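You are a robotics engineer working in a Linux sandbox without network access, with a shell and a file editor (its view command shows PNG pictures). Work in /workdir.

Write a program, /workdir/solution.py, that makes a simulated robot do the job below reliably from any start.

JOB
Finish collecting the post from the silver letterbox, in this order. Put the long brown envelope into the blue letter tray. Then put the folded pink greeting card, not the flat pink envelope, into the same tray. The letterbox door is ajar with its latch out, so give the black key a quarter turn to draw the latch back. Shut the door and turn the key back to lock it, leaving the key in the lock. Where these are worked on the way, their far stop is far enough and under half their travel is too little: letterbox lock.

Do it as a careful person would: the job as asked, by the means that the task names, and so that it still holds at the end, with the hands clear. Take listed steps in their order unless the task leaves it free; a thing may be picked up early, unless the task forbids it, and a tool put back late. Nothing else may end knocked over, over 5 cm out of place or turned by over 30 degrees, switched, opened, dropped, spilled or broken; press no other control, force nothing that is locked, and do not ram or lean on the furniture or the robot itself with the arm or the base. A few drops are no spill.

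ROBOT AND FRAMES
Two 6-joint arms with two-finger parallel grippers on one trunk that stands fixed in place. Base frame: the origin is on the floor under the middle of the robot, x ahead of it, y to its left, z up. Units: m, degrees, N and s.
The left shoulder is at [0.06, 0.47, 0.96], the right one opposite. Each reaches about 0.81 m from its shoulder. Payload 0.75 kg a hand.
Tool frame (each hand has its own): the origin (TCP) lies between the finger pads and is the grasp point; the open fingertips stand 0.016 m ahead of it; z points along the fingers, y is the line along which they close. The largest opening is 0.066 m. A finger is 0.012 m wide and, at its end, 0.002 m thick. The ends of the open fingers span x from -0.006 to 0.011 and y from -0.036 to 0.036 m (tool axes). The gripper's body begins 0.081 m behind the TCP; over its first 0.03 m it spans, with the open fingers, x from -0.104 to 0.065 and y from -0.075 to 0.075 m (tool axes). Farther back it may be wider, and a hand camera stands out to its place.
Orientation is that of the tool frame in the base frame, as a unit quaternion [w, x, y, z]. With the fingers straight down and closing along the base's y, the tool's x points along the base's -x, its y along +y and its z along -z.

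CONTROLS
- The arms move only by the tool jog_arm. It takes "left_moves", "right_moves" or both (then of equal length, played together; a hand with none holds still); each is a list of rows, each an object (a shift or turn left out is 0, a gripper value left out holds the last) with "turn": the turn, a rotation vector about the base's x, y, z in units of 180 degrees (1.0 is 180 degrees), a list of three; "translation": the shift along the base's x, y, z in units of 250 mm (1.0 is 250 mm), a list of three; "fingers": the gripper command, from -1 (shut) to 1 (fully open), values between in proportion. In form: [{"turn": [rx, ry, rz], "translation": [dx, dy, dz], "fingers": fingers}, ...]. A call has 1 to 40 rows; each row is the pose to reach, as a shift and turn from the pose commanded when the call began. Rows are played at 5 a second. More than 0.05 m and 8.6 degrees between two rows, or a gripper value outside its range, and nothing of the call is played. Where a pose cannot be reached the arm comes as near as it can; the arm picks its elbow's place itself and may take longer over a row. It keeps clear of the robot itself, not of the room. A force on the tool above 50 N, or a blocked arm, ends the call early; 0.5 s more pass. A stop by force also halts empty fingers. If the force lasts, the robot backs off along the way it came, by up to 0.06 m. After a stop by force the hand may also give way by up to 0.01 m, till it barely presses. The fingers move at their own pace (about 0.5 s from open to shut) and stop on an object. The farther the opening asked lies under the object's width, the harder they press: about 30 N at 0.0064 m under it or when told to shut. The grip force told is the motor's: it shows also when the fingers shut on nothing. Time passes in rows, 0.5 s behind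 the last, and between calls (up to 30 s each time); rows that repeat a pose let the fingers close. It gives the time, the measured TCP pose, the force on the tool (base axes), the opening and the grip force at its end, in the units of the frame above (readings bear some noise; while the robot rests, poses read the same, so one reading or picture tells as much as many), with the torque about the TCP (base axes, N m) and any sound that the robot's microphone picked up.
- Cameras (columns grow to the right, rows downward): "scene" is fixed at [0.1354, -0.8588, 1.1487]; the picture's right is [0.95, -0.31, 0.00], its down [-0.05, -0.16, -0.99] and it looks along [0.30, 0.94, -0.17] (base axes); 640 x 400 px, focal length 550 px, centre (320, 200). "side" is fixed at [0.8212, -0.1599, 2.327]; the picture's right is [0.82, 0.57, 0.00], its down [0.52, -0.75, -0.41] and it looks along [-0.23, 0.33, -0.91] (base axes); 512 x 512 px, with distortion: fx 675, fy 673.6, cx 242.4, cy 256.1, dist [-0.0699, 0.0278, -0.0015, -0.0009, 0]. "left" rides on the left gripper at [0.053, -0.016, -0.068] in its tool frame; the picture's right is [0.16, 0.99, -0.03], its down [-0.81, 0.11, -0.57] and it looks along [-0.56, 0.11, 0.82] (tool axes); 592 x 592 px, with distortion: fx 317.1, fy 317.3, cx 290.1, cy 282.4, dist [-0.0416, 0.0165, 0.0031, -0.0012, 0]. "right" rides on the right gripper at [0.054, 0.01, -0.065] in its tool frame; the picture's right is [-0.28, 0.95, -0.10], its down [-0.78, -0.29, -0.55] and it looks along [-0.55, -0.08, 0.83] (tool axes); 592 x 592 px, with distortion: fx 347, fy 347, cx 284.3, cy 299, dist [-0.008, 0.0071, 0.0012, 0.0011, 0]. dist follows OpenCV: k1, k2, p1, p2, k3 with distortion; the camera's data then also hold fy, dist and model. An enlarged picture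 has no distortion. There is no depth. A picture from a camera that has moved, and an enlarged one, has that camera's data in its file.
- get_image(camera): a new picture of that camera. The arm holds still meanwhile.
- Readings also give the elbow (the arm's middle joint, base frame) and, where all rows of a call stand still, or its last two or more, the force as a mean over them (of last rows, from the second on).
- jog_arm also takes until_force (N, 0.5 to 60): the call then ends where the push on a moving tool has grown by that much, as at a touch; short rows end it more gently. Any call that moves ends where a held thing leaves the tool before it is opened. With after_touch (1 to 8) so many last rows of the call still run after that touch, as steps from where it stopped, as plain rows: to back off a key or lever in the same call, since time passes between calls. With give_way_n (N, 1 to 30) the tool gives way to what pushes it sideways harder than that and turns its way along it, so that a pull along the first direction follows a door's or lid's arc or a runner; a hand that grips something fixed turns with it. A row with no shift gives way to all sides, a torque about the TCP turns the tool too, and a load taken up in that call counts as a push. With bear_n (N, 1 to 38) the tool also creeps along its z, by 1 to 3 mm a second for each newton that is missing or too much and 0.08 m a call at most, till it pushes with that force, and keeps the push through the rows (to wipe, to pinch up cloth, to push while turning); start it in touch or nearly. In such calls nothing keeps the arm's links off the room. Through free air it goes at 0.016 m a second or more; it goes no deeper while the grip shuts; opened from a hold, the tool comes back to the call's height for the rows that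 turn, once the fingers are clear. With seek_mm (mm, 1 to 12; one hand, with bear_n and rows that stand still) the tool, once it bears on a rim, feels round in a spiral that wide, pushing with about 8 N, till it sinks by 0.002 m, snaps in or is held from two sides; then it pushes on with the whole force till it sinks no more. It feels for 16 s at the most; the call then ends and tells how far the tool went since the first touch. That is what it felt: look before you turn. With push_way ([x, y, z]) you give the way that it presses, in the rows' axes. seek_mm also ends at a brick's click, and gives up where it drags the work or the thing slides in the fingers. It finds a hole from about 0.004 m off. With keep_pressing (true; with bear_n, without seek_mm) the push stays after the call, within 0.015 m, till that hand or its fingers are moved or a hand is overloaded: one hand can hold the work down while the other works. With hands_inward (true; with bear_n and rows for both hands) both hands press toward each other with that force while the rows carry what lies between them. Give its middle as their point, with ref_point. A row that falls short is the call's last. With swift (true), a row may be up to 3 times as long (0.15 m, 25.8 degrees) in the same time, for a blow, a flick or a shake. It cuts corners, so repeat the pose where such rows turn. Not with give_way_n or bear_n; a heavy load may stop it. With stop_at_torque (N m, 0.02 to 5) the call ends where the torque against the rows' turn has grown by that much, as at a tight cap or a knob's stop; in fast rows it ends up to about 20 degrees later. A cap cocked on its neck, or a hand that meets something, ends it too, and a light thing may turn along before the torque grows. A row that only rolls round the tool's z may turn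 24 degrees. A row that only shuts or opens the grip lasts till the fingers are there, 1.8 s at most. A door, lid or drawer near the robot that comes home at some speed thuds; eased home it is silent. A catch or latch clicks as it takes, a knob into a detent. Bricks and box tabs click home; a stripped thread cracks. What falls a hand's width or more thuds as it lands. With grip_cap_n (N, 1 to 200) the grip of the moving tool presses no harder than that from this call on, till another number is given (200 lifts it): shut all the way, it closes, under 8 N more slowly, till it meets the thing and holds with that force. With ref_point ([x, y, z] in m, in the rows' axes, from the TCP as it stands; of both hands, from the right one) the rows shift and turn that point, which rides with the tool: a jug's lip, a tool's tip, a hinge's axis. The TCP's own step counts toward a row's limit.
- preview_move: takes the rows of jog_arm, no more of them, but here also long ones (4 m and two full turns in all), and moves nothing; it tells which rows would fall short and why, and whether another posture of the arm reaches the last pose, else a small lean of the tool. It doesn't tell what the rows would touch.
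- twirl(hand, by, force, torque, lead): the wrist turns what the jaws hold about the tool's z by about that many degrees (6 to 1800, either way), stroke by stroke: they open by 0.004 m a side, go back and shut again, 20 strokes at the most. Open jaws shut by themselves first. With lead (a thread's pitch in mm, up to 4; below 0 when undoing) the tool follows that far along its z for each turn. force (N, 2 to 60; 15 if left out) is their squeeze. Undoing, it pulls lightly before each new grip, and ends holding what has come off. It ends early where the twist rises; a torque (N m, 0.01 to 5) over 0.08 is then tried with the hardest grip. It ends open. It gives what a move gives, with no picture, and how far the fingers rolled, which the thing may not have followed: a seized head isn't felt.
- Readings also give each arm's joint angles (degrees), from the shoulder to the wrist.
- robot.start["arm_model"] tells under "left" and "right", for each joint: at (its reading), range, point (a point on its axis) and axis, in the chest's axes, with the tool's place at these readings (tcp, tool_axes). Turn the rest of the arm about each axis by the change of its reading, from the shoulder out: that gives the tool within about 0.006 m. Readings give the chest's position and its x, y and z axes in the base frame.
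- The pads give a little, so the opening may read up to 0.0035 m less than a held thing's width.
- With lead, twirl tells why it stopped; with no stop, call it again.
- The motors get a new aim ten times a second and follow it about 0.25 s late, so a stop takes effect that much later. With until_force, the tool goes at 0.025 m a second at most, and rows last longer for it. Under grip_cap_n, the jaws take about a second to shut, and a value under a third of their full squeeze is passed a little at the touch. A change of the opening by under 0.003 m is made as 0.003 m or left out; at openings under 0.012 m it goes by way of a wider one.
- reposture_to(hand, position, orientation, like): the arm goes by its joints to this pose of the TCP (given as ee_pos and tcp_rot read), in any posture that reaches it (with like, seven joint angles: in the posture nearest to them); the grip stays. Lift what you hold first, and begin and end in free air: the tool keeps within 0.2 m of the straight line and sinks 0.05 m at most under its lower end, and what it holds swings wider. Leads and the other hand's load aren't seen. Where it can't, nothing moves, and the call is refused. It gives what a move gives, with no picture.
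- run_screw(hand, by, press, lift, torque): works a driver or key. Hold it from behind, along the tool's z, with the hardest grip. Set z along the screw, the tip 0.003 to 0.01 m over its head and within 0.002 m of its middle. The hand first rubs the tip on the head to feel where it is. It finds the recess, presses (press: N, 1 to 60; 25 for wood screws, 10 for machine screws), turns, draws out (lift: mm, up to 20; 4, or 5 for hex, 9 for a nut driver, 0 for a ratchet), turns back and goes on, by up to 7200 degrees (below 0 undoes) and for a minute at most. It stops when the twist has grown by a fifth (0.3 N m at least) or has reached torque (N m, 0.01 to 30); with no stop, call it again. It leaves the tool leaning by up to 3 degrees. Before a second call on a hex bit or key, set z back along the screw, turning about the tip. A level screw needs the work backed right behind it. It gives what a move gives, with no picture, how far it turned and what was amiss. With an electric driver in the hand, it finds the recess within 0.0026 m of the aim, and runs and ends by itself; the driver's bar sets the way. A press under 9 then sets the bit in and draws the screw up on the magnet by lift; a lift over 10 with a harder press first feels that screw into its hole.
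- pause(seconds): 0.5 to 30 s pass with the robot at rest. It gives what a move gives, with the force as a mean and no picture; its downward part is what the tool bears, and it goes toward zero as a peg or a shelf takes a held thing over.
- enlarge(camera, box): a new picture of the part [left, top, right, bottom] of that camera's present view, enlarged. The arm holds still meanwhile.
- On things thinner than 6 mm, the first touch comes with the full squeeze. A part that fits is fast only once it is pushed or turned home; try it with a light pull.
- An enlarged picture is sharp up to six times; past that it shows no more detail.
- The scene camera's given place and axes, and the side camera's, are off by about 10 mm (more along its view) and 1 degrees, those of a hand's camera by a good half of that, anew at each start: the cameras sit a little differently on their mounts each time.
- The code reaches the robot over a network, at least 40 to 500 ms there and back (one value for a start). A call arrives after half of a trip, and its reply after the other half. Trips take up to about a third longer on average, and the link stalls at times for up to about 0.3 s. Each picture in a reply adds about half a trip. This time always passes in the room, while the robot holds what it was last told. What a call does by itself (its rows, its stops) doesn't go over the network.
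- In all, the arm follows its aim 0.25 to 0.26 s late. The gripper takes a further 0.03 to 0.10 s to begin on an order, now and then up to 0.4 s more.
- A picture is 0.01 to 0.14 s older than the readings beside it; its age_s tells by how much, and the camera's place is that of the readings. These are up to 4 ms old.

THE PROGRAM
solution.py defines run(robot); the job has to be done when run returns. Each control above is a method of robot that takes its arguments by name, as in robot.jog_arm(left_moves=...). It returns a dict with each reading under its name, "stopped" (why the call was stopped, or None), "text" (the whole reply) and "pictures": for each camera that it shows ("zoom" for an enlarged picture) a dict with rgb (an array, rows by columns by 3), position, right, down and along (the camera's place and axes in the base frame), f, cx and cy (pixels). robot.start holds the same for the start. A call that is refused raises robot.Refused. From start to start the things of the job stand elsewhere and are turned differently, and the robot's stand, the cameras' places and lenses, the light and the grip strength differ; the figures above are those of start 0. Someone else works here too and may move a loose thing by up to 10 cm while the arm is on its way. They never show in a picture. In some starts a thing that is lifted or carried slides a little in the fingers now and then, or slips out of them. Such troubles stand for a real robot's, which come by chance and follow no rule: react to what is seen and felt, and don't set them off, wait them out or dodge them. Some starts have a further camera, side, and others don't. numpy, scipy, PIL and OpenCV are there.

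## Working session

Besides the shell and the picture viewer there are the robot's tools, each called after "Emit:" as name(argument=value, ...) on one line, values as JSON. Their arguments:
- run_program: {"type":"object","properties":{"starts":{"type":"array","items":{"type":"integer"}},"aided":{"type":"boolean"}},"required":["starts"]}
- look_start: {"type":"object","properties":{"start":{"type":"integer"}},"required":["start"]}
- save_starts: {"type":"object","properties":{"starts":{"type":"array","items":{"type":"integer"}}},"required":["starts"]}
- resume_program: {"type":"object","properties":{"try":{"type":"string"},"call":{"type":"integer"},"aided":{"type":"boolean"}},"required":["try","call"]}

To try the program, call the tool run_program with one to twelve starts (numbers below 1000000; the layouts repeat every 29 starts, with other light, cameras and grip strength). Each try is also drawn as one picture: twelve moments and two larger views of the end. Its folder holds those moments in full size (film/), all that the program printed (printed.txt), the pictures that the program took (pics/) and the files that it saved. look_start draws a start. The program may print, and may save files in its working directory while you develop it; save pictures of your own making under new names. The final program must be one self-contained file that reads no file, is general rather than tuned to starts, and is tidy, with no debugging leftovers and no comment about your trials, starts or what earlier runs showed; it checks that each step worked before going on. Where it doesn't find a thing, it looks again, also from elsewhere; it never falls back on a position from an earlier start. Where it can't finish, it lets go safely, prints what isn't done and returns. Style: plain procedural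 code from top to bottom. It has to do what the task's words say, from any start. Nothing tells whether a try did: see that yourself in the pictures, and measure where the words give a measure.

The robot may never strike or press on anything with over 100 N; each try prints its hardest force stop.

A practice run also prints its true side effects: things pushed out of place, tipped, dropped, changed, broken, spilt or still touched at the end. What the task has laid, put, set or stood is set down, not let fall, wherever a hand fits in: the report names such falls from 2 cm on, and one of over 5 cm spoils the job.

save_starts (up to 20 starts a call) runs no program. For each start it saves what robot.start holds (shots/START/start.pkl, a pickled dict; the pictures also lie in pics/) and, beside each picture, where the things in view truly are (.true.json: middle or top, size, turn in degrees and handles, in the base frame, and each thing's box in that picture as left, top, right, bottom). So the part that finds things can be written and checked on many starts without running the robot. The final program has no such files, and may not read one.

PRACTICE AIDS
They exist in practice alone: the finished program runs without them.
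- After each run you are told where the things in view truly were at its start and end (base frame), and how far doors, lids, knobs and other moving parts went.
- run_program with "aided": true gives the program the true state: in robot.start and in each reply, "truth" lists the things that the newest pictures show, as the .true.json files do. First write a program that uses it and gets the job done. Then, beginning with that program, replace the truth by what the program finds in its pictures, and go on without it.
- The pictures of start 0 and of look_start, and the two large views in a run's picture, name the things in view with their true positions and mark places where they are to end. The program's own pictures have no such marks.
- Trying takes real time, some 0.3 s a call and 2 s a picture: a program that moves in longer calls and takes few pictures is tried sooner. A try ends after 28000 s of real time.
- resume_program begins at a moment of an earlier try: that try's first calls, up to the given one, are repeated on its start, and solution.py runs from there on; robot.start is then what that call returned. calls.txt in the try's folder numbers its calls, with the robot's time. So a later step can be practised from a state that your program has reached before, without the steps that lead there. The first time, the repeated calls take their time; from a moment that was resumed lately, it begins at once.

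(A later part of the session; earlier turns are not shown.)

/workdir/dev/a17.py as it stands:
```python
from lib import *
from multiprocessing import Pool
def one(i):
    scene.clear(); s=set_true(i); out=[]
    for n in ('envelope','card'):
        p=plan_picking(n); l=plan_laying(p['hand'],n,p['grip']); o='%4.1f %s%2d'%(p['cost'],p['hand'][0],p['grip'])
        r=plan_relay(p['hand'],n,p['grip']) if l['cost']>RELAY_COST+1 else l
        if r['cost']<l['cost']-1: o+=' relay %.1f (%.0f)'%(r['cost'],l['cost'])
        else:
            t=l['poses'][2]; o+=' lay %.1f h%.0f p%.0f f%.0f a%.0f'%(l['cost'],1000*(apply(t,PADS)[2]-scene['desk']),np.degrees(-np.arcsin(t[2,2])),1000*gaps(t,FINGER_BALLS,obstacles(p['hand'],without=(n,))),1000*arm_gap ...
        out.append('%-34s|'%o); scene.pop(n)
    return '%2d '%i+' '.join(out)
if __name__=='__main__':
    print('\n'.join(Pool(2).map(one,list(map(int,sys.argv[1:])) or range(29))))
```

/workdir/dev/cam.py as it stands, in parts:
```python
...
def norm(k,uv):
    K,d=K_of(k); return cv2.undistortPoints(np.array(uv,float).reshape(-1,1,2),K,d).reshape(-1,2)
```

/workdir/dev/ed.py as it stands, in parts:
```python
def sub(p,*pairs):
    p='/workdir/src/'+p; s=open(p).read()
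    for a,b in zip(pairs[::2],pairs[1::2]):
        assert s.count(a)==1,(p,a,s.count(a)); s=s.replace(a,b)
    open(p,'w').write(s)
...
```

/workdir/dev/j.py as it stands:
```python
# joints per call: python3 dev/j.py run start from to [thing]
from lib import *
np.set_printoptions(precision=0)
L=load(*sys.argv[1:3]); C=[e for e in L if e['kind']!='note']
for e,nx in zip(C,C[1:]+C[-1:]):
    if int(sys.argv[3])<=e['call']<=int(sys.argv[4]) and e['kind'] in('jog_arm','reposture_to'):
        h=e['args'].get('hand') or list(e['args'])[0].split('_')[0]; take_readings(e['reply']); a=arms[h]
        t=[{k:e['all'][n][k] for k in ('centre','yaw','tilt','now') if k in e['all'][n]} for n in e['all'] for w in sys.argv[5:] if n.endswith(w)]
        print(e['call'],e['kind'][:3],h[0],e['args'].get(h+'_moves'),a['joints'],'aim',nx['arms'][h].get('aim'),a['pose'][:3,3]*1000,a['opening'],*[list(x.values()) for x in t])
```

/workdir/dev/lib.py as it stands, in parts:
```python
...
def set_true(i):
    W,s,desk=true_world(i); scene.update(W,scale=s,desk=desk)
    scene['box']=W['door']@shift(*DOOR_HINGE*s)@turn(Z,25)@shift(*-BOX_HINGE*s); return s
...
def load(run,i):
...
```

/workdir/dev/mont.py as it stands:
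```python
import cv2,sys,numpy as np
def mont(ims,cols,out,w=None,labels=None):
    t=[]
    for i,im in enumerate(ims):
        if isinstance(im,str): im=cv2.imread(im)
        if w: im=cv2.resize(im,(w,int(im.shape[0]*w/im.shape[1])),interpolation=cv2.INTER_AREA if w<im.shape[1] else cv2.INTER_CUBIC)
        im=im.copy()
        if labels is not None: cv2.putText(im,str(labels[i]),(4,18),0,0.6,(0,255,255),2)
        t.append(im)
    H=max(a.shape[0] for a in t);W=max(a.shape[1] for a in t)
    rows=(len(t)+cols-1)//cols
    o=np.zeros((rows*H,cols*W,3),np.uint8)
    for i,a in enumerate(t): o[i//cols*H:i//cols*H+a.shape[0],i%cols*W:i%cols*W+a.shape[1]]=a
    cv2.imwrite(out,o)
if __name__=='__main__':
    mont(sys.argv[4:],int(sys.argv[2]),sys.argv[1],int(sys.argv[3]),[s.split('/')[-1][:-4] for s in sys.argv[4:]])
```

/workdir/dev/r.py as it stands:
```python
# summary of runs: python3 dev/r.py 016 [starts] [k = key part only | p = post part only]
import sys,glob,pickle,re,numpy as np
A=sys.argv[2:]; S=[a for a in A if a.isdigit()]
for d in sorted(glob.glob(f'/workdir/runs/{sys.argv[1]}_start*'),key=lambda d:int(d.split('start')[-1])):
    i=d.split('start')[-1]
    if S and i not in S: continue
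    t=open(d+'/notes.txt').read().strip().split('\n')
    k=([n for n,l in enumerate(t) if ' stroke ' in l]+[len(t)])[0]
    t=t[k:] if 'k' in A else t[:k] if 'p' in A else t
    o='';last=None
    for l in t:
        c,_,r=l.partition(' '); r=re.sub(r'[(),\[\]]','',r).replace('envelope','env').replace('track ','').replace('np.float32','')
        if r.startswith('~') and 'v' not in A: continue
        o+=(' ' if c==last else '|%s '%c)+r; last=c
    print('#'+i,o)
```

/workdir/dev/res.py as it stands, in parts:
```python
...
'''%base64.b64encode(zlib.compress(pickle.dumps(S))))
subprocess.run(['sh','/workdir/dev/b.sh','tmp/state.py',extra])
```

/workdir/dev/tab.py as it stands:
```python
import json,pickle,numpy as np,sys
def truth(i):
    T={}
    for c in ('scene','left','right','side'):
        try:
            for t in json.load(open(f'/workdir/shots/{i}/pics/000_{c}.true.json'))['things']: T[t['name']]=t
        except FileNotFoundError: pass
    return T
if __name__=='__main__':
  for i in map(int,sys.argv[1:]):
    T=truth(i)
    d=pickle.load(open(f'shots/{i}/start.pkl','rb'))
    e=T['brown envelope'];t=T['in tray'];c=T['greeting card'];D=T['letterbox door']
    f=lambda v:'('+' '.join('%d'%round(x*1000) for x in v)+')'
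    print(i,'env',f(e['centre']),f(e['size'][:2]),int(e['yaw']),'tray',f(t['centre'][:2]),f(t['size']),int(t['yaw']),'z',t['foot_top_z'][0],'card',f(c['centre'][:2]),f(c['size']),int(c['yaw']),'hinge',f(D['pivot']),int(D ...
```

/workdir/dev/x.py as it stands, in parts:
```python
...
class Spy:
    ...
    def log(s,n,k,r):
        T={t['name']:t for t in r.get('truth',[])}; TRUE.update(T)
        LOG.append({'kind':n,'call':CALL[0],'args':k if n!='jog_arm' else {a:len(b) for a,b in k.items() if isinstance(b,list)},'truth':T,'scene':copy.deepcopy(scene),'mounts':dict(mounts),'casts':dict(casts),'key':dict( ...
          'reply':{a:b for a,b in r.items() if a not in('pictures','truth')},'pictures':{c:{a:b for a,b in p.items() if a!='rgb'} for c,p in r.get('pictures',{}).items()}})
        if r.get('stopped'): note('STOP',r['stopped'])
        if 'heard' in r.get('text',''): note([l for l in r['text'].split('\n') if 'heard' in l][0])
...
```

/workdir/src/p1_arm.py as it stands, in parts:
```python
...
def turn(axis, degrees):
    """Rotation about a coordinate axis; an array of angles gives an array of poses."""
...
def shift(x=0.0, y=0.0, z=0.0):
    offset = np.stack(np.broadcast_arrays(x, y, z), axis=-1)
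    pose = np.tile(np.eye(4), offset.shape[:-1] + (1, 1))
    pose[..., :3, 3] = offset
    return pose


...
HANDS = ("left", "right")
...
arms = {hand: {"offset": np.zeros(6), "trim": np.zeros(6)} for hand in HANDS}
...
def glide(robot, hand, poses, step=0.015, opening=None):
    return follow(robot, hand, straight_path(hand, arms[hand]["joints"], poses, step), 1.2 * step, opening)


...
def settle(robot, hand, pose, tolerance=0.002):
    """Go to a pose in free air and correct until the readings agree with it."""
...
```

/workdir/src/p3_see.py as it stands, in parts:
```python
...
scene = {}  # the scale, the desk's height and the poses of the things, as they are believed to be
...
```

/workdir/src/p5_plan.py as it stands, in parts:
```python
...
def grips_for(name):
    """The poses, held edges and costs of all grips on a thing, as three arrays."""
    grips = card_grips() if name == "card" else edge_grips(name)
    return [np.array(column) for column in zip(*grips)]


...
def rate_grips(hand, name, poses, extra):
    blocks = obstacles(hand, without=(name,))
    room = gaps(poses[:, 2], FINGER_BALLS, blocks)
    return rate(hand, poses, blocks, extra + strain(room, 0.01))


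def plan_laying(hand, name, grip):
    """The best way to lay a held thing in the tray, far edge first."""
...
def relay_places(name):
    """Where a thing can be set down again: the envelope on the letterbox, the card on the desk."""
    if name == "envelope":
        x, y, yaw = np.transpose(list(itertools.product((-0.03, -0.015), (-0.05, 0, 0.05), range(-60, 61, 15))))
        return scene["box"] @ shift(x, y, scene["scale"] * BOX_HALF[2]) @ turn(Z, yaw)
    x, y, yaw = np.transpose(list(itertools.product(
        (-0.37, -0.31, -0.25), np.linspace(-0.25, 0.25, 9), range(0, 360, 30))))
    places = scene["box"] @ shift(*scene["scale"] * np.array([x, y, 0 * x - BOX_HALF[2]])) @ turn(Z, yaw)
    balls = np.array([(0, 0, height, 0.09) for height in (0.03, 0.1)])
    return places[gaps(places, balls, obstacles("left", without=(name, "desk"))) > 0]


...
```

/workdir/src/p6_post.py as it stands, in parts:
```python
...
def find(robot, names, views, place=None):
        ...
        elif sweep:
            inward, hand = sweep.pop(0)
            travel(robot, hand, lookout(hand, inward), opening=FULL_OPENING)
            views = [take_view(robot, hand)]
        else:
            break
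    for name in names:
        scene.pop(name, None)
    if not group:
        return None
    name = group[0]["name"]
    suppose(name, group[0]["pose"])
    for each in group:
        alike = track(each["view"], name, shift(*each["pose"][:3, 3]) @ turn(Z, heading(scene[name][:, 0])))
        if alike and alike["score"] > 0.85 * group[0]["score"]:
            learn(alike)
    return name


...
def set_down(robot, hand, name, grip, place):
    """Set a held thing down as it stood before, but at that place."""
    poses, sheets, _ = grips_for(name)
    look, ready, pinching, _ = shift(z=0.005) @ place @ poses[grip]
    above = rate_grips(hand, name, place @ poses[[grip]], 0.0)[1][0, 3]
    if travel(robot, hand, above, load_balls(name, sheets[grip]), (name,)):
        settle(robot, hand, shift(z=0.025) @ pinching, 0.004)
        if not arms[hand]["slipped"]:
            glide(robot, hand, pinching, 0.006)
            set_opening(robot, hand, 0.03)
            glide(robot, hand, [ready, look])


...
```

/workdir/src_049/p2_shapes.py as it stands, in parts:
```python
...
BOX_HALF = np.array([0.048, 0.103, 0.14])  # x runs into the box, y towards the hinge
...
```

```bash
cd /workdir && OMP_NUM_THREADS=1 python3 dev/a17.py 1 4 5 8 9 12 13 15 21 24 25 26 | cut -c1-3,38- > /tmp/before.txt; cat > /tmp/e.py <<'E'
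import sys; sys.path.insert(0,'/workdir/dev')
from ed import *
sub('p5_plan.py','(-0.37, -0.31, -0.25), np.linspace(-0.25, 0.25, 9)','(-0.32, -0.28, -0.24), np.linspace(-0.25, 0.25, 11)')
sub('p6_post.py','''    """Set a held thing down as it stood before, but at that place."""
    poses, sheets, _ = grips_for(name)
    look, ready, pinching, _ = shift(z=0.005) @ place @ poses[grip]
''','''    """Set a held thing down as it stood before, but at that place.

    The card would buckle if it were pressed down, so it slides the last bit between loose fingers.
    """
    poses, sheets, _ = grips_for(name)
    look, ready, pinching, _ = shift(z=0.002) @ place @ poses[grip]
''','''        settle(robot, hand, shift(z=0.025) @ pinching, 0.004)
        if not arms[hand]["slipped"]:
            glide(robot, hand, pinching, 0.006)
''','''        settle(robot, hand, shift(z=0.033) @ pinching, 0.004)
        if not arms[hand]["slipped"]:
            glide(robot, hand, shift(z=0.01) @ pinching, 0.006)
            glide(robot, hand, pinching, 0.002, opening=0.006)
''','''    if not group:
        return None
    name = group''','''    if not group or group[0]["score"] < 0.7:
        return None
    name = group''')
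E
python3 /tmp/e.py; OMP_NUM_THREADS=1 python3 dev/a17.py 1 4 5 8 9 12 13 15 21 24 25 26 | cut -c38- | paste /tmp/before.txt -; sh dev/b.sh; cat dev/res.py; cat dev/q.py
```

```text
 1 |  3.2 r 6 relay 3.2 (215)          |	|  3.2 r 6 relay 3.2 (215)          |
 4 |  3.1 r31 relay 3.1 (250)          |	|  3.1 r31 relay 3.1 (250)          |
 5 |  3.0 r31 relay 3.0 (259)          |	|  3.1 r30 relay 3.1 (260)          |
 8 |  3.3 r 6 relay 3.3 (263)          |	|  3.3 r 7 relay 3.3 (264)          |
 9 |  3.0 r 7 relay 3.0 (269)          |	|  3.1 r 6 relay 3.1 (268)          |
12 |  3.2 r31 relay 3.2 (270)          |	|  3.2 r31 relay 3.2 (270)          |
13 |  3.0 r30 relay 3.0 (250)          |	|  3.0 r30 relay 3.0 (250)          |
15 |  3.3 r 6 relay 3.3 (270)          |	|  3.3 r 6 relay 3.3 (270)          |
21 |  3.1 r 7 relay 3.1 (268)          |	|  3.1 r 7 relay 3.1 (268)          |
24 |  3.2 r 7 relay 3.2 (265)          |	|  3.3 r 6 relay 3.3 (265)          |
25 |  3.0 r31 relay 3.0 (270)          |	|  3.3 r31 relay 3.3 (270)          |
26 |  3.1 r31 relay 3.0 (9)            |	|  3.1 r31 relay 3.0 (9)            |
# build solution.py that resumes with the program's state: python3 dev/res.py run start call extra.py
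from lib import *
import base64,zlib,subprocess
run,i,c,extra=sys.argv[1],int(sys.argv[2]),int(sys.argv[3]),sys.argv[4]
L=load(run,i); e=entry(L,c+1); ov={}
for h in HANDS:
    v=view_of([x for x in L if x['kind']=='get_image' and x['args']['camera']==h][2 if len([x for x in L if x['kind']=='get_image' and x['args']['camera']==h])>2 else 1])
    restore(e); v['opening']=0.066; place_view(v); ov[h]={k:v[k] for k in('camera','screened','tool','pose','lens')}
S={k:e[k] for k in('scene','mounts','casts','key','belief','arms')}; S['open_views']=ov
open('/workdir/tmp/state.py','w').write('''
import pickle,zlib,base64
def resume(robot):
    S=pickle.loads(zlib.decompress(base64.b64decode(%r)))
    for k,v in S.items(): globals()[k].update(v)
    take_readings(robot.start)
'''%base64.b64encode(zlib.compress(pickle.dumps(S))))
subprocess.run(['sh','/workdir/dev/b.sh','tmp/state.py',extra])
import numpy as np
P=[]; H='left'
def show(r,t):
    T={x['name']:x for x in r['truth']}; K=T['letterbox lock']; k=T['black key']; a=np.array(K['axis']); d=np.array(k['centre'])-K['pivot']; y=np.cross([0,0,1],a)
    p=np.array(r[H+'_ee_pos']); P.append(p)
    print(t,'w%.1f'%(r[H+'_grip_width']*1000),'g%.0f'%r[H+'_grip_force'],'k %.0f %.0f %.0f'%(d@a*1000,d@y*1000,d[2]*1000),'t%s y%.0f'%(k['tilt'],(k['yaw']-np.degrees(np.arctan2(a[1],a[0]))+90)%180-90),'L%s'%K['now'],'h %.1f %.1f %.1f'%((p-P[0])@a*1000,(p-P[0])@y*1000,(p-P[0])[2]*1000),end=' | '); return a
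def jog(robot,t,rows,**k): return show(robot.jog_arm(**{H+'_moves':rows},**k),t)
def f(w): return {'fingers':2*w/0.066-1}
```

Emit:
run_program(starts=[5041,5032,314,5042,5043,5044,5045,5046,5047,5048,5049,5050], aided=true)

```text
start 5041: the program ran to its end; ended at 292 s after 128 calls; force stops 0; side effects: none; picture: runs/059_start5041/film.png
truly, at the start (base frame, m): brown envelope middle [0.664, -0.078, 0.95], turned -92.0 degrees; in tray middle [0.525, 0.284, 0.706], turned 85.0 degrees; greeting card middle [0.304, -0.286, 0.745], turned 95.0 degrees; letterbox lock middle [0.555, -0.154, 0.809], turned to 0.0 degrees (shut 0.0, open 90.0); letterbox door middle [0.578, -0.095, 0.805], turned to 25.0 degrees (shut 0.0, open 112.0); black key middle [0.546, -0.14, 0.809], turned -27.0 degrees; letterbox middle [0.653, -0.104, 0.812], turned -92.0 degrees
truly, at the end (base frame, m): brown envelope middle [0.561, 0.282, 0.679], turned -6.0 degrees; in tray middle [0.525, 0.284, 0.706], turned 85.0 degrees; greeting card middle [0.524, 0.253, 0.706], turned 42.0 degrees; letterbox lock middle [0.631, -0.165, 0.809], turned to 0.0 degrees (shut 0.0, open 90.0); letterbox door middle [0.621, -0.103, 0.805], turned to 0.0 degrees (shut 0.0, open 112.0)
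truly, parts that move: letterbox lock turns from 0 (shut) to 90 (open) degrees: 0 at the start, 0 to 90 on the way, 0 at the end; letterbox door turns from 0 (shut) to 112 (open) degrees: 25 at the start, -0 to 25 on the way, 0 at the end; cabinet door turns from 0 (shut) to 115 (open) degrees: 0 at the start, 0 to 0 on the way, 0 at the end

start 5032: the program ran to its end; ended at 315 s after 126 calls; force stops 0; side effects: none; picture: runs/059_start5032/film.png
truly, at the start (base frame, m): brown envelope middle [0.622, -0.025, 0.935], turned -94.0 degrees; in tray middle [0.609, 0.284, 0.692], turned 17.0 degrees; greeting card middle [0.394, -0.35, 0.731], turned -87.0 degrees; letterbox lock middle [0.512, -0.096, 0.795], turned to 0.0 degrees (shut 0.0, open 90.0); letterbox door middle [0.536, -0.038, 0.79], turned to 25.0 degrees (shut 0.0, open 112.0); black key middle [0.502, -0.082, 0.795], turned -29.0 degrees; letterbox middle [0.611, -0.051, 0.798], turned -94.0 degrees
truly, at the end (base frame, m): brown envelope middle [0.615, 0.257, 0.666], turned -75.0 degrees; in tray middle [0.609, 0.284, 0.692], turned 17.0 degrees; greeting card middle [0.631, 0.256, 0.692], turned -147.0 degrees; letterbox door middle [0.575, -0.051, 0.79], turned to 0.0 degrees (shut 0.0, open 112.0)
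truly, parts that move: letterbox lock turns from 0 (shut) to 90 (open) degrees: 0 at the start, 0 to 90 on the way, 0 at the end; letterbox door turns from 0 (shut) to 112 (open) degrees: 25 at the start, -0 to 25 on the way, 0 at the end; letter scale tare button slides from 0 (shut) to 2 (open) mm: -0 at the start, -0 to -0 on the way, -0 at the end

start 314: the program ran to its end; ended at 287 s after 124 calls; force stops 0; side effects: none; picture: runs/059_start314/film.png
truly, at the start (base frame, m): brown envelope middle [0.664, -0.078, 0.95], turned -92.0 degrees; in tray middle [0.525, 0.284, 0.706], turned 85.0 degrees; greeting card middle [0.304, -0.286, 0.745], turned 95.0 degrees; letterbox lock middle [0.555, -0.154, 0.809], turned to 0.0 degrees (shut 0.0, open 90.0); letterbox door middle [0.578, -0.095, 0.805], turned to 25.0 degrees (shut 0.0, open 112.0); black key middle [0.546, -0.14, 0.809], turned -27.0 degrees; letterbox middle [0.653, -0.104, 0.812], turned -92.0 degrees
truly, at the end (base frame, m): brown envelope middle [0.56, 0.275, 0.679], turned -4.0 degrees; in tray middle [0.525, 0.284, 0.706], turned 85.0 degrees; greeting card middle [0.539, 0.282, 0.706], turned -103.0 degrees; letterbox lock middle [0.629, -0.168, 0.809], turned to 0.1 degrees (shut 0.0, open 90.0); letterbox door middle [0.62, -0.106, 0.805], turned to 0.2 degrees (shut 0.0, open 112.0)
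truly, parts that move: letterbox lock turns from 0 (shut) to 90 (open) degrees: 0 at the start, 0 to 90 on the way, 0.1 at the end; letterbox door turns from 0 (shut) to 112 (open) degrees: 25 at the start, -0 to 25 on the way, 0.2 at the end

start 5042: the program ran to its end; ended at 271 s after 121 calls; force stops 0; side effects: none; picture: runs/059_start5042/film.png
truly, at the start (base frame, m): brown envelope middle [0.67, -0.081, 0.939], turned -85.0 degrees; in tray middle [0.582, 0.216, 0.696], turned -152.0 degrees; greeting card middle [0.446, -0.282, 0.735], turned 81.0 degrees; letterbox lock middle [0.572, -0.168, 0.799], turned to 0.0 degrees (shut 0.0, open 90.0); letterbox door middle [0.587, -0.107, 0.795], turned to 25.0 degrees (shut 0.0, open 112.0); black key middle [0.561, -0.156, 0.799], turned -20.0 degrees
truly, at the end (base frame, m): brown envelope middle [0.576, 0.206, 0.67], turned -83.0 degrees; in tray middle [0.582, 0.216, 0.696], turned -152.0 degrees; greeting card middle [0.567, 0.203, 0.697], turned 1.0 degrees; letterbox lock middle [0.64, -0.175, 0.799], turned to 0.1 degrees (shut 0.0, open 90.0); letterbox door middle [0.622, -0.115, 0.795], turned to 0.2 degrees (shut 0.0, open 112.0)
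truly, parts that move: letterbox lock turns from 0 (shut) to 90 (open) degrees: 0 at the start, 0 to 90 on the way, 0.1 at the end; letterbox door turns from 0 (shut) to 112 (open) degrees: 25 at the start, -0 to 25 on the way, 0.2 at the end

start 5043: the program ran to its end; ended at 297 s after 128 calls; force stops 0; side effects: none; picture: runs/059_start5043/film.png
truly, at the start (base frame, m): brown envelope middle [0.636, -0.134, 0.948], turned -93.0 degrees; in tray middle [0.516, 0.169, 0.702], turned 178.0 degrees; greeting card middle [0.369, -0.207, 0.741], turned 25.0 degrees; letterbox lock middle [0.525, -0.207, 0.806], turned to 0.0 degrees (shut 0.0, open 90.0); letterbox door middle [0.549, -0.149, 0.801], turned to 25.0 degrees (shut 0.0, open 112.0); black key middle [0.515, -0.194, 0.806], turned -28.0 degrees; letterbox middle [0.625, -0.161, 0.809], turned -93.0 degrees
truly, at the end (base frame, m): brown envelope middle [0.516, 0.135, 0.675], turned -105.0 degrees; in tray middle [0.516, 0.169, 0.702], turned 178.0 degrees; greeting card middle [0.522, 0.162, 0.702], turned -177.0 degrees; letterbox lock middle [0.6, -0.223, 0.806], turned to 0.1 degrees (shut 0.0, open 90.0); letterbox door middle [0.592, -0.16, 0.801], turned to 0.1 degrees (shut 0.0, open 112.0)
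truly, parts that move: letterbox lock turns from 0 (shut) to 90 (open) degrees: 0 at the start, 0 to 90 on the way, 0.1 at the end; letterbox door turns from 0 (shut) to 112 (open) degrees: 25 at the start, -0 to 25 on the way, 0.1 at the end

start 5044: the program ran to its end; ended at 273 s after 119 calls; force stops 0; side effects: none; picture: runs/059_start5044/film.png
truly, at the start (base frame, m): brown envelope middle [0.448, 0.499, 0.957], turned -46.0 degrees; in tray middle [0.153, 0.638, 0.71], turned 79.0 degrees; greeting card middle [0.492, 0.233, 0.75], turned 78.0 degrees; letterbox lock middle [0.426, 0.368, 0.815], turned to 0.0 degrees (shut 0.0, open 90.0); letterbox door middle [0.4, 0.425, 0.81], turned to 25.0 degrees (shut 0.0, open 112.0); black key middle [0.41, 0.37, 0.815], turned 19.0 degrees; letterbox middle [0.46, 0.473, 0.818], turned -46.0 degrees
truly, at the end (base frame, m): brown envelope middle [0.117, 0.661, 0.684], turned 178.0 degrees; in tray middle [0.151, 0.639, 0.71], turned 80.0 degrees; greeting card middle [0.126, 0.615, 0.711], turned -32.0 degrees; letterbox lock middle [0.479, 0.405, 0.815], turned to 0.0 degrees (shut 0.0, open 90.0); letterbox door middle [0.43, 0.445, 0.81], turned to -0.0 degrees (shut 0.0, open 112.0); letterbox middle [0.459, 0.475, 0.818], turned -45.0 degrees
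truly, parts that move: letterbox lock turns from 0 (shut) to 90 (open) degrees: 0 at the start, 0 to 90 on the way, 0 at the end; letterbox door turns from 0 (shut) to 112 (open) degrees: 25 at the start, -0 to 25 on the way, -0 at the end; letter scale tare button slides from 0 (shut) to 2 (open) mm: -0 at the start, -0 to -0 on the way, -0 at the end

start 5045: the program ran to its end; ended at 120 s after 60 calls; force stops 0; side effects: letter was dropped, not set down; brown envelope was let fall 29 cm into its place; picture: runs/059_start5045/film.png
truly, at the start (base frame, m): brown envelope middle [0.621, -0.248, 1.051], turned -135.0 degrees; in tray middle [0.657, 0.212, 0.779], turned -4.0 degrees; greeting card middle [0.336, -0.13, 0.823], turned -110.0 degrees; letterbox lock middle [0.474, -0.228, 0.894], turned to 0.0 degrees (shut 0.0, open 90.0); letterbox door middle [0.537, -0.197, 0.889], turned to 25.0 degrees (shut 0.0, open 112.0); black key middle [0.476, -0.209, 0.894], turned -70.0 degrees; letterbox middle [0.59, -0.263, 0.898], turned -135.0 degrees
truly, at the end (base frame, m): brown envelope middle [0.484, -0.067, 0.745], turned 10.0 degrees; in tray middle [0.657, 0.212, 0.779], turned -4.0 degrees; greeting card middle [0.269, -0.079, 0.774], turned -90.0 degrees; letterbox lock middle [0.474, -0.23, 0.894], turned to 0.0 degrees (shut 0.0, open 90.0); letterbox door middle [0.537, -0.198, 0.889], turned to 24.2 degrees (shut 0.0, open 112.0)
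truly, parts that move: letterbox lock turns from 0 (shut) to 90 (open) degrees: 0 at the start, 0 to 0 on the way, 0 at the end; letterbox door turns from 0 (shut) to 112 (open) degrees: 25 at the start, 24.2 to 25 on the way, 24.2 at the end
Not done: the envelope and the card aren't in the tray, and the letterbox isn't locked

start 5046: the program ran to its end; ended at 238 s after 94 calls; force stops 0; side effects: none; picture: runs/059_start5046/film.png
truly, at the start (base frame, m): brown envelope middle [0.563, 0.387, 0.968], turned -44.0 degrees; in tray middle [0.408, 0.649, 0.718], turned 127.0 degrees; greeting card middle [0.486, 0.051, 0.758], turned 110.0 degrees; letterbox lock middle [0.546, 0.252, 0.824], turned to 0.0 degrees (shut 0.0, open 90.0); letterbox door middle [0.517, 0.31, 0.819], turned to 25.0 degrees (shut 0.0, open 112.0); letterbox middle [0.577, 0.36, 0.827], turned -44.0 degrees
truly, at the end (base frame, m): brown envelope middle [0.438, 0.662, 0.691], turned 36.0 degrees; in tray middle [0.408, 0.649, 0.718], turned 127.0 degrees; greeting card middle [0.424, 0.655, 0.718], turned -60.0 degrees; letterbox lock middle [0.598, 0.292, 0.824], turned to 0.1 degrees (shut 0.0, open 90.0); letterbox door middle [0.547, 0.331, 0.819], turned to 0.0 degrees (shut 0.0, open 112.0)
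truly, parts that move: letterbox lock turns from 0 (shut) to 90 (open) degrees: 0 at the start, 0 to 90 on the way, 0.1 at the end; letterbox door turns from 0 (shut) to 112 (open) degrees: 25 at the start, -0 to 25 on the way, 0 at the end

start 5047: the program ran to its end; ended at 281 s after 126 calls; force stops 0; side effects: none; picture: runs/059_start5047/film.png
truly, at the start (base frame, m): brown envelope middle [0.663, -0.139, 1.042], turned -96.0 degrees; in tray middle [0.472, 0.233, 0.773], turned 60.0 degrees; greeting card middle [0.384, -0.302, 0.817], turned -13.0 degrees; letterbox lock middle [0.538, -0.216, 0.887], turned to 0.0 degrees (shut 0.0, open 90.0); letterbox door middle [0.567, -0.153, 0.882], turned to 25.0 degrees (shut 0.0, open 112.0); black key middle [0.528, -0.2, 0.887], turned -31.0 degrees
truly, at the end (base frame, m): brown envelope middle [0.502, 0.221, 0.744], turned -16.0 degrees; in tray middle [0.472, 0.233, 0.773], turned 60.0 degrees; greeting card middle [0.465, 0.212, 0.774], turned 33.0 degrees; letterbox lock middle [0.616, -0.236, 0.887], turned to 0.1 degrees (shut 0.0, open 90.0); letterbox door middle [0.61, -0.167, 0.882], turned to 0.0 degrees (shut 0.0, open 112.0)
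truly, parts that move: letterbox lock turns from 0 (shut) to 90 (open) degrees: 0 at the start, 0 to 90 on the way, 0.1 at the end; letterbox door turns from 0 (shut) to 112 (open) degrees: 25 at the start, -0 to 25 on the way, 0 at the end

start 5048: the program ran to its end; ended at 262 s after 107 calls; force stops 0; side effects: none; picture: runs/059_start5048/film.png
truly, at the start (base frame, m): brown envelope middle [0.435, 0.487, 0.975], turned -48.0 degrees; in tray middle [0.148, 0.662, 0.725], turned 143.0 degrees; greeting card middle [0.309, 0.054, 0.765], turned -91.0 degrees; letterbox lock middle [0.408, 0.354, 0.831], turned to 0.0 degrees (shut 0.0, open 90.0); letterbox door middle [0.383, 0.413, 0.826], turned to 25.0 degrees (shut 0.0, open 112.0); black key middle [0.391, 0.357, 0.831], turned 17.0 degrees; letterbox middle [0.446, 0.459, 0.834], turned -48.0 degrees
truly, at the end (base frame, m): brown envelope middle [0.156, 0.607, 0.698], turned -126.0 degrees; in tray middle [0.151, 0.666, 0.725], turned 143.0 degrees; greeting card middle [0.134, 0.615, 0.725], turned 155.0 degrees; letterbox lock middle [0.465, 0.387, 0.831], turned to 0.1 degrees (shut 0.0, open 90.0); letterbox door middle [0.416, 0.43, 0.826], turned to 0.0 degrees (shut 0.0, open 112.0); letterbox middle [0.447, 0.459, 0.834], turned -47.0 degrees; black key middle [0.448, 0.382, 0.831], turned 44.0 degrees
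truly, parts that move: letterbox lock turns from 0 (shut) to 90 (open) degrees: 0 at the start, 0 to 90 on the way, 0.1 at the end; letterbox door turns from 0 (shut) to 112 (open) degrees: 25 at the start, -0 to 25 on the way, 0 at the end

start 5049: the program ran to its end; ended at 283 s after 124 calls; force stops 0; side effects: none; picture: runs/059_start5049/film.png
truly, at the start (base frame, m): brown envelope middle [0.361, 0.642, 1.054], turned -41.0 degrees; in tray middle [0.08, 0.86, 0.785], turned 129.0 degrees; greeting card middle [0.458, 0.184, 0.828], turned -38.0 degrees; letterbox lock middle [0.353, 0.496, 0.899], turned to 0.0 degrees (shut 0.0, open 90.0); letterbox door middle [0.318, 0.556, 0.894], turned to 25.0 degrees (shut 0.0, open 112.0); black key middle [0.335, 0.496, 0.899], turned 24.0 degrees; letterbox middle [0.378, 0.614, 0.902], turned -41.0 degrees
truly, at the end (base frame, m): brown envelope middle [0.101, 0.868, 0.756], turned 23.0 degrees; in tray middle [0.08, 0.86, 0.785], turned 129.0 degrees; greeting card middle [0.083, 0.889, 0.785], turned -29.0 degrees; letterbox lock middle [0.421, 0.55, 0.899], turned to 0.1 degrees (shut 0.0, open 90.0); letterbox door middle [0.362, 0.587, 0.894], turned to 0.0 degrees (shut 0.0, open 112.0); black key middle [0.404, 0.541, 0.899], turned 52.0 degrees; letterbox middle [0.39, 0.623, 0.902], turned -38.0 degrees
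truly, parts that move: letterbox lock turns from 0 (shut) to 90 (open) degrees: 0 at the start, 0 to 90 on the way, 0.1 at the end; letterbox door turns from 0 (shut) to 112 (open) degrees: 25 at the start, -0 to 25 on the way, 0 at the end; top drawer slides from 0 (shut) to 393 (open) mm: 0 at the start, 0 to 0 on the way, 0 at the end

start 5050: the program ran to its end; ended at 352 s after 154 calls; force stops 0; side effects: none; picture: runs/059_start5050/film.png
truly, at the start (base frame, m): brown envelope middle [0.651, 0.073, 0.984], turned -88.0 degrees; in tray middle [0.555, 0.415, 0.731], turned 137.0 degrees; greeting card middle [0.47, -0.213, 0.772], turned 74.0 degrees; letterbox lock middle [0.544, -0.013, 0.838], turned to 0.0 degrees (shut 0.0, open 90.0); letterbox door middle [0.563, 0.05, 0.833], turned to 25.0 degrees (shut 0.0, open 112.0); black key middle [0.533, 0.001, 0.838], turned -23.0 degrees; letterbox middle [0.642, 0.044, 0.842], turned -88.0 degrees
truly, at the end (base frame, m): brown envelope middle [0.579, 0.426, 0.704], turned 44.0 degrees; in tray middle [0.555, 0.415, 0.731], turned 137.0 degrees; greeting card middle [0.599, 0.413, 0.732], turned 101.0 degrees; letterbox lock middle [0.627, -0.015, 0.838], turned to 0.1 degrees (shut 0.0, open 90.0); letterbox door middle [0.609, 0.047, 0.833], turned to 0.2 degrees (shut 0.0, open 112.0)
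truly, parts that move: letterbox lock turns from 0 (shut) to 90 (open) degrees: 0 at the start, 0 to 90 on the way, 0.1 at the end; letterbox door turns from 0 (shut) to 112 (open) degrees: 25 at the start, -0 to 25 on the way, 0.2 at the end
```

```bash
cd /workdir && python3 dev/g.py 059; python3 dev/a51.py 059 | sed 's/\. / /g; s/\.\]/]/g; s/  */ /g'
```

```text
314/24  12El 30Cr 52Cl 89K 107K | box 9mm +4 -4,0 t2
5032/15  12El 30Cr 52Cl 75P 89K 108K | box 7mm +6 -3,0 t2
5041/24  12El 30Cr 52Cl 69chi26 90K 109K | box 10mm +5 -2,0 t2
5042/25  12El 30Cr 52Cl 83K 103K | box 1mm +7 -4,-1 t2
5043/26  12El 30Cr 52Cl 84K 110K | box 11mm +5 -4,0 t2
5044/27  24El 48Cl 69P 83K 101K | box 2mm +1 -3,0 t2
5045/28  12Er END the envelope and the card aren't in the tray, and the letterbox isn't locked L0.0 D24.2 -3,0 t2 | box 0mm -0 -3,0 t2
5046/0  12El 29Cl 56K 76K | box 3mm +1 -3,0 t2
5047/1  12El 30Cr 52Cl 89K 108K | box 7mm +5 -4,0 t2
5048/2  12El 31Cl 51P 64K 78A 80A 87K 103A | box 2mm +2 -3,0 t2
5049/3  24El 42Cl 63P 72A 78K 92P 105K | box 14mm +3 -4,0 t2
5050/4  12El 30Cr 52Cl 86K 105A 113K 128A 140K | box 15mm +10 -2,0 t2
059 314/24 g 6 tilt [4, 1, 3, 1, 1, 1] dz [0 1 0 0] tool dz -7 last [ -1 -0 -14] from [-36 -19] to [-28 -1] turn -23
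059 5032/15 g 6 tilt [1, 1, 12, 2, 2, 2] dz [0 3 0 0] tool dz -2 last [ 0 -0 -11] from [-20 -33] to [-30 1] turn 128
059 5041/24 g 7 tilt [1, 1, 1, 1, 1, 1] dz [ 0 10 0 0] tool dz 2 last [ -0 1 -11] from [-35 -20] to [-28 5] turn 67
059 5042/25 g 31 tilt [3, 2, 6, 1, 1, 1] dz [1 7 1 1] tool dz -2 last [ -0 -0 -10] from [-24 -16] to [-33 15] turn 88
059 5043/26 g 31 tilt [3, 2, 1, 1, 1, 1] dz [1 9 1 1] tool dz -1 last [ 0 -0 -10] from [-26 -6] to [-30 11] turn 14
059 5047/1 g 6 tilt [3, 1, 3, 1, 1, 1] dz [0 8 0 0] tool dz 3 last [ 0 -0 -10] from [-23 -15] to [-33 9] turn -161
059 5050/4 g 31 tilt [4, 2, 2, 1, 1, 1] dz [0 5 0 0] tool dz -2 last [-1 -0 -9] from [-18 -25] to [-32 -5] turn 90
```

```bash
cd /workdir; python3 dev/r.py 059 5045 p | cut -c380-1500; python3 dev/j.py 059 5045 16 29 envelope; python3 dev/j.py 057 5016 16 29 envelope
```

```text
|14 env 0.99 0.99 -3 4 0 0 0 1 chi2|16 env 0.99 0.67 1 -1 -1 0 0 0 chi0|21 shows 2604 lay 364.4|28 heard: thud|32 group |34 group |36 group |38 group |40 group |42 group |44 group |46 group |48 group |50 group |52 group |54 group |57 tray 1.0 1.0 -5 3 3 1 0 1 chi3 in tray 0.0 0.0|59 tray 1.0 1.0 0 -1 -1 1 1 0 chi3 in tray 0.0 0.0|60 END the env and the card aren't in the tray and the letterbox isn't locked L0.0 D24.2 -30 t2
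17 jog r 10 [ 49.  42.  62. -92.  63.  13.] aim [ 49.  42.  62. -93.  63.  14.] [ 605. -115. 1055.] 0.042 [[0.621, -0.248, 1.051], -135.0, 0]
18 jog r 4 [ 45.  47.  52. -91.  59.   9.] aim [ 45.  47.  51. -91.  59.   9.] [ 648. -128. 1052.] 0.042 [[0.621, -0.248, 1.051], -135.0, 0]
19 jog r 3 [ 45.  48.  52. -91.  59.   8.] aim [ 45.  46.  52. -91.  59.   9.] [ 649. -128. 1052.] 0.0 [[0.621, -0.247, 1.053], -135.0, 2]
20 jog r 6 [ 46.  43.  48. -85.  61.  -2.] aim [ 47.  40.  46. -86.  61.  -2.] [ 630. -123. 1123.] 0.0 [[0.602, -0.243, 1.117], -136.0, 7]
22 jog r 40 [22.  4. 50. -8. 82. 74.] aim [22.  2. 50. -7. 82. 74.] [ 498. -320. 1287.] 0.0 [[0.451, -0.22, 1.233], 138.0, 128]
23 jog r 34 [ -5.  14.  95.  79. 106. 158.] aim [ -5.  14.  95.  79. 106. 158.] [ 428. -314. 1121.] 0.0 [[0.542, -0.268, 1.115], -8.0, 8]
24 jog r 3 [ -3.  16. 100.  78. 102. 152.] aim [ -2.  16. 100.  79. 102. 151.] [ 423. -295. 1085.] 0.0 [[0.537, -0.249, 1.08], -8.0, 7]
25 jog r 4 [ -3.  18. 102.  78. 101. 148.] aim [ -3.  18. 102.  78. 101. 147.] [ 423. -295. 1061.] 0.0 [[0.537, -0.249, 1.06], -8.0, 5]
26 jog r 5 [ -3.  19. 103.  77. 101. 146.] aim [ -3.  19. 103.  78. 101. 146.] [ 423. -295. 1052.] 0.006 [[0.537, -0.249, 1.051], -8.0, 0]
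27 jog r 3 [ -3.  19. 103.  77. 101. 146.] aim [ -3.  17. 102.  77. 101. 146.] [ 422. -295. 1051.] 0.03 [[0.537, -0.249, 1.05], -8.0, 10]
28 jog r 9 [-10.  13.  81.  55. 107. 163.] aim [ -9.  11.  80.  55. 107. 163.] [ 443. -376. 1112.] 0.03 [[0.484, -0.067, 0.745], 10.0, 0]
29 jog r 20 [-20.  -3.  66.  45. 117.  36.] aim [-21.  -5.  66.  45. 117.  36.] [ 374. -453. 1244.] 0.066 [[0.484, -0.067, 0.745], 10.0, 0]
17 jog r 10 [ 49.  41.  64. -92.  63.  14.] aim [ 49.  41.  64. -93.  63.  15.] [ 602. -117. 1053.] 0.042 [[0.621, -0.248, 1.051], -135.0, 0]
18 jog r 3 [ 45.  46.  55. -91.  58.  10.] aim [ 45.  46.  54. -91.  58.  10.] [ 644. -129. 1050.] 0.042 [[0.621, -0.248, 1.051], -135.0, 0]
19 jog r 3 [ 45.  46.  55. -91.  58.   9.] aim [ 45.  44.  55. -91.  58.  10.] [ 645. -129. 1051.] 0.0 [[0.621, -0.247, 1.053], -135.0, 2]
20 jog r 5 [ 46.  41.  51. -86.  60.  -0.] aim [ 47.  38.  49. -86.  61.  -1.] [ 626. -126. 1123.] 0.0 [[0.601, -0.244, 1.117], -136.0, 7]
22 jog r 40 [22.  3. 52. -8. 83. 75.] aim [22.  1. 52. -8. 83. 75.] [ 494. -326. 1283.] 0.0 [[0.441, -0.23, 1.241], 141.0, 128]
23 jog r 34 [ -6.  14.  94.  79. 107. 158.] aim [ -6.  14.  95.  79. 107. 158.] [ 427. -320. 1123.] 0.0 [[0.541, -0.287, 1.118], -16.0, 7]
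24 jog r 4 [ -3.  16. 101.  78. 103. 151.] aim [ -3.  16. 101.  78. 102. 151.] [ 421. -300. 1080.] 0.0 [[0.535, -0.267, 1.076], -16.0, 7]
25 jog r 4 [ -3.  18. 103.  77. 102. 147.] aim [ -3.  18. 103.  77. 102. 146.] [ 420. -300. 1055.] 0.0 [[0.534, -0.266, 1.055], -15.0, 4]
26 jog r 3 [ -3.  18. 103.  77. 102. 146.] aim [ -3.  17. 102.  77. 102. 147.] [ 420. -300. 1054.] 0.03 [[0.534, -0.266, 1.051], -15.0, 1]
27 jog r 9 [-10.  13.  80.  55. 108. 163.] aim [-10.  11.  79.  55. 108. 164.] [ 441. -381. 1117.] 0.03 [[0.534, -0.266, 1.051], -15.0, 1]
28 jog r 17 [-27.   2.  80.  53. 117.  41.] aim [-27.  -0.  80.  53. 117.  41.] [ 384. -476. 1183.] 0.066 [[0.534, -0.266, 1.051], -15.0, 1]
```

View /workdir/runs/059_start5045/film.png

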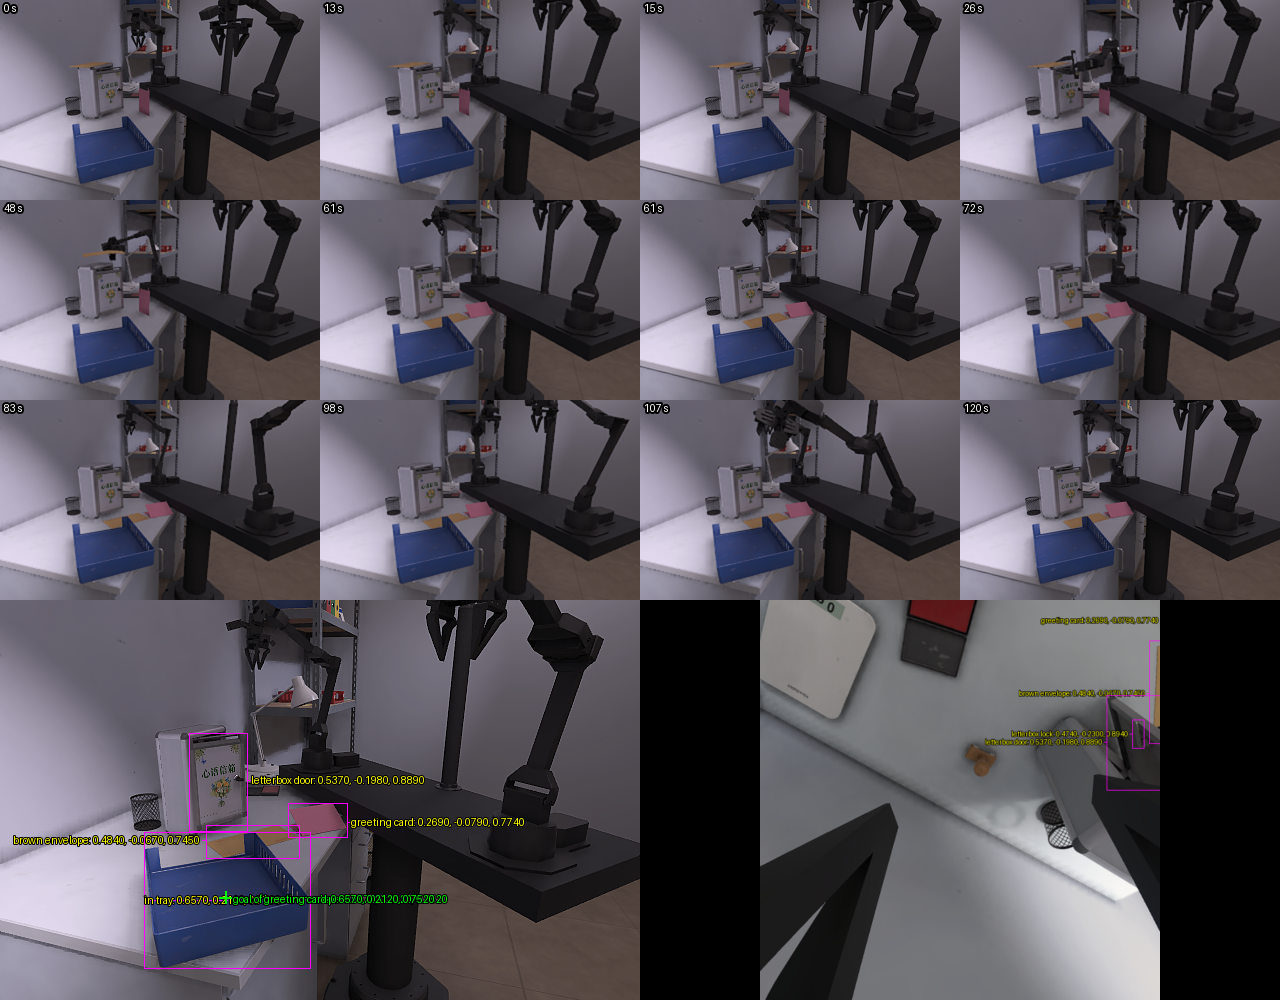

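```bash
cd /workdir && cat > dev/a53.py <<'E'
from lib import *
set_true(28); name='envelope'; poses,_,costs=grips_for(name)
lab=list(itertools.product((0,1),range(-120,121,15),(-90,90)))
for h in HANDS:
    c,_=rate_grips(h,name,scene[name]@poses,costs); print(h,[(lab[g],round(float(c[g]),1)) for g in np.argsort(c)[:5]])
c,_=rate_grips('right',name,scene[name]@poses,costs)
lay={}
for grip in np.argsort(c)[:2]:
  for x in (-0.03,-0.015,0):
    G=list(itertools.product([x],(-0.05,0,0.03,0.05,0.065),range(-180,180,15))); X_,Y_,W=np.transpose(G)
    places=scene['box']@shift(X_,Y_,scene['scale']*BOX_HALF[2])@turn(Z,W)
    s,_=rate_grips('right',name,places[:,None]@poses[grip],0.)
    t,_=rate_grips('left',name,(places[:,None,None]@poses).reshape(-1,4,4,4),np.tile(costs,len(places))); t=t.reshape(len(places),-1)
    T=s[:,None]+t; o=[]
    for k in np.argsort(T.min(axis=1))[:4]:
        g=T[k].argmin(); lay.setdefault(g,plan_laying('left',name,g)['cost']); o.append('%s s%.1f t%.1f %s l%.1f'%(G[k][1:],s[k],t[k,g],lab[g],lay[g]))
    print(lab[grip],x,' | '.join(o))
E
OMP_NUM_THREADS=1 python3 dev/a53.py
```

```text
left [((0, 15, -90), 104.8), ((0, 30, -90), 104.8), ((0, 30, 90), 104.8), ((0, 45, 90), 104.8), ((0, 45, -90), 104.8)]
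right [((0, 120, -90), 7.7), ((0, 90, -90), 105.5), ((0, 75, -90), 105.5), ((0, 105, -90), 105.8), ((0, 105, 90), 106.0)]
(0, 120, -90) -0.03 (0.065, 30) s1.0 t1.1 (0, 45, -90) l1.5 | (0.065, 15) s0.2 t2.1 (0, 90, 90) l107.1 | (-0.05, 90) s1.8 t0.6 (0, -30, -90) l1.4 | (0.05, 15) s0.4 t2.1 (0, 90, 90) l107.1
(0, 120, -90) -0.015 (-0.05, 90) s1.9 t1.5 (0, -30, 90) l2.2 | (0.065, 30) s2.3 t1.5 (0, 75, 90) l102.8 | (-0.05, 105) s2.1 t2.4 (0, -45, 90) l2.0 | (0.05, 30) s3.9 t1.5 (0, 75, 90) l102.8
(0, 120, -90) 0 (0.03, 105) s102.3 t2.2 (0, -15, 90) l2.8 | (0.03, 60) s103.2 t2.1 (0, 15, -90) l0.5 | (0.065, 15) s1.8 t104.7 (0, 30, 90) l0.9 | (-0.05, 105) s2.3 t104.6 (0, 15, -90) l0.5
(0, 90, -90) -0.03 (0.05, 45) s0.1 t0.8 (0, 60, 90) l8.2 | (0.065, 45) s0.0 t0.9 (0, 60, 90) l8.2 | (-0.05, 105) s0.0 t0.9 (0, -45, -90) l1.8 | (0.03, 45) s0.3 t0.7 (0, 60, 90) l8.2
(0, 90, -90) -0.015 (0.065, 45) s0.2 t1.0 (0, 60, 90) l8.2 | (0.05, 45) s0.5 t1.0 (0, 60, 90) l8.2 | (0.05, 30) s0.1 t1.5 (0, 75, 90) l102.8 | (0.03, 30) s0.0 t1.5 (0, 75, -90) l10.3
(0, 90, -90) 0 (0.065, 45) s0.8 t1.7 (0, 60, -90) l4.0 | (0.05, 45) s1.2 t2.0 (0, 60, -90) l4.0 | (0.065, 60) s7.1 t1.3 (0, 45, -90) l1.5 | (0.05, 60) s8.0 t1.6 (0, 45, -90) l1.5
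```

```bash
cd /workdir && cat > dev/a54.py <<'E'
# moves of things while no hand is near; slips
from lib import *
import os
n=0
for d in sorted(glob.glob('/workdir/runs/0*_start*')):
    run=d.split('/')[-1][:3]
    if int(run)<19 or not os.path.exists(d+'/log.pkl'): continue
    L=pickle.load(open(d+'/log.pkl','rb'))
    if not isinstance(L,list) or not L[0].get('truth'): continue
    n+=1; first={}; touched=set(); o=[]
    for e in L:
        if e['kind']=='note':
            if 'left the tool' in e['text']: o.append('slip%d'%e['call'])
            continue
        for nme,T in e['truth'].items():
            first.setdefault(nme,np.array(T['centre']))
        r=e.get('reply') or {}
        for h in HANDS:
            if h+'_ee_pos' in r:
                touched|={k for k,c in first.items() if np.linalg.norm(c-r[h+'_ee_pos'])<0.2}
        for nme,T in e['truth'].items():
            if nme not in touched and np.linalg.norm(first[nme]-T['centre'])>0.008: o.append('%s %d %.0f'%(nme,e['call'],1000*np.linalg.norm(first[nme]-T['centre']))); touched.add(nme)
    if o: print(d.split('/')[-1],o)
print(n)
E
python3 dev/a54.py
```

```text
019_start0 ['slip126']
019_start1 ['slip119']
019_start17 ['slip110']
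020_start0 ['slip36']
020_start1 ['brown envelope 26 9']
020_start17 ['brown envelope 27 19', 'slip33']
021_start17 ['slip55', 'slip74']
021_start22 ['slip72', 'slip101']
022_start17 ['slip86', 'slip110', 'slip131', 'slip194']
022_start22 ['slip94', 'slip116', 'slip139', 'slip160', 'slip180']
023_start17 ['slip75', 'slip91', 'slip161', 'slip177', 'slip194', 'slip210', 'slip229', 'slip253']
024_start119 ['slip52', 'slip221']
029_start119 ['slip105']
031_start126 ['greeting card 94 9']
037_start119 ['slip84', 'slip130', 'slip145', 'slip162', 'slip177', 'slip194', 'slip209']
037_start122 ['slip80', 'slip106', 'slip160']
037_start126 ['slip76', 'slip125']
037_start205 ['slip109', 'slip129', 'slip144']
038_start119 ['slip109']
039_start119 ['slip108']
041_start294 ['slip71', 'slip130', 'slip161', 'slip180', 'slip201', 'slip227']
041_start295 ['slip223']
041_start296 ['slip60']
042_start119 ['slip79']
042_start17 ['slip63', 'slip107', 'slip126', 'slip149', 'slip171']
042_start294 ['slip94', 'slip172', 'slip293']
042_start295 ['slip131', 'slip150', 'slip197', 'slip221', 'slip245']
044_start119 ['slip156']
044_start17 ['slip65', 'slip150', 'slip189', 'slip211', 'slip238']
044_start294 ['slip95', 'slip120', 'slip312', 'slip464', 'slip514', 'slip538', 'slip588']
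044_start295 ['slip88', 'slip113', 'slip159']
045_start17 ['slip80', 'slip155', 'slip223']
045_start294 ['slip156']
045_start295 ['slip224', 'slip246']
046_start17 ['slip124', 'slip139', 'slip159']
046_start294 ['slip106', 'slip124']
047_start294 ['slip123']
047_start295 ['slip109', 'slip243']
051_start5010 ['slip38', 'slip51', 'slip64', 'slip100']
052_start5010 ['slip7']
059_start5045 ['greeting card 28 97']
180
```

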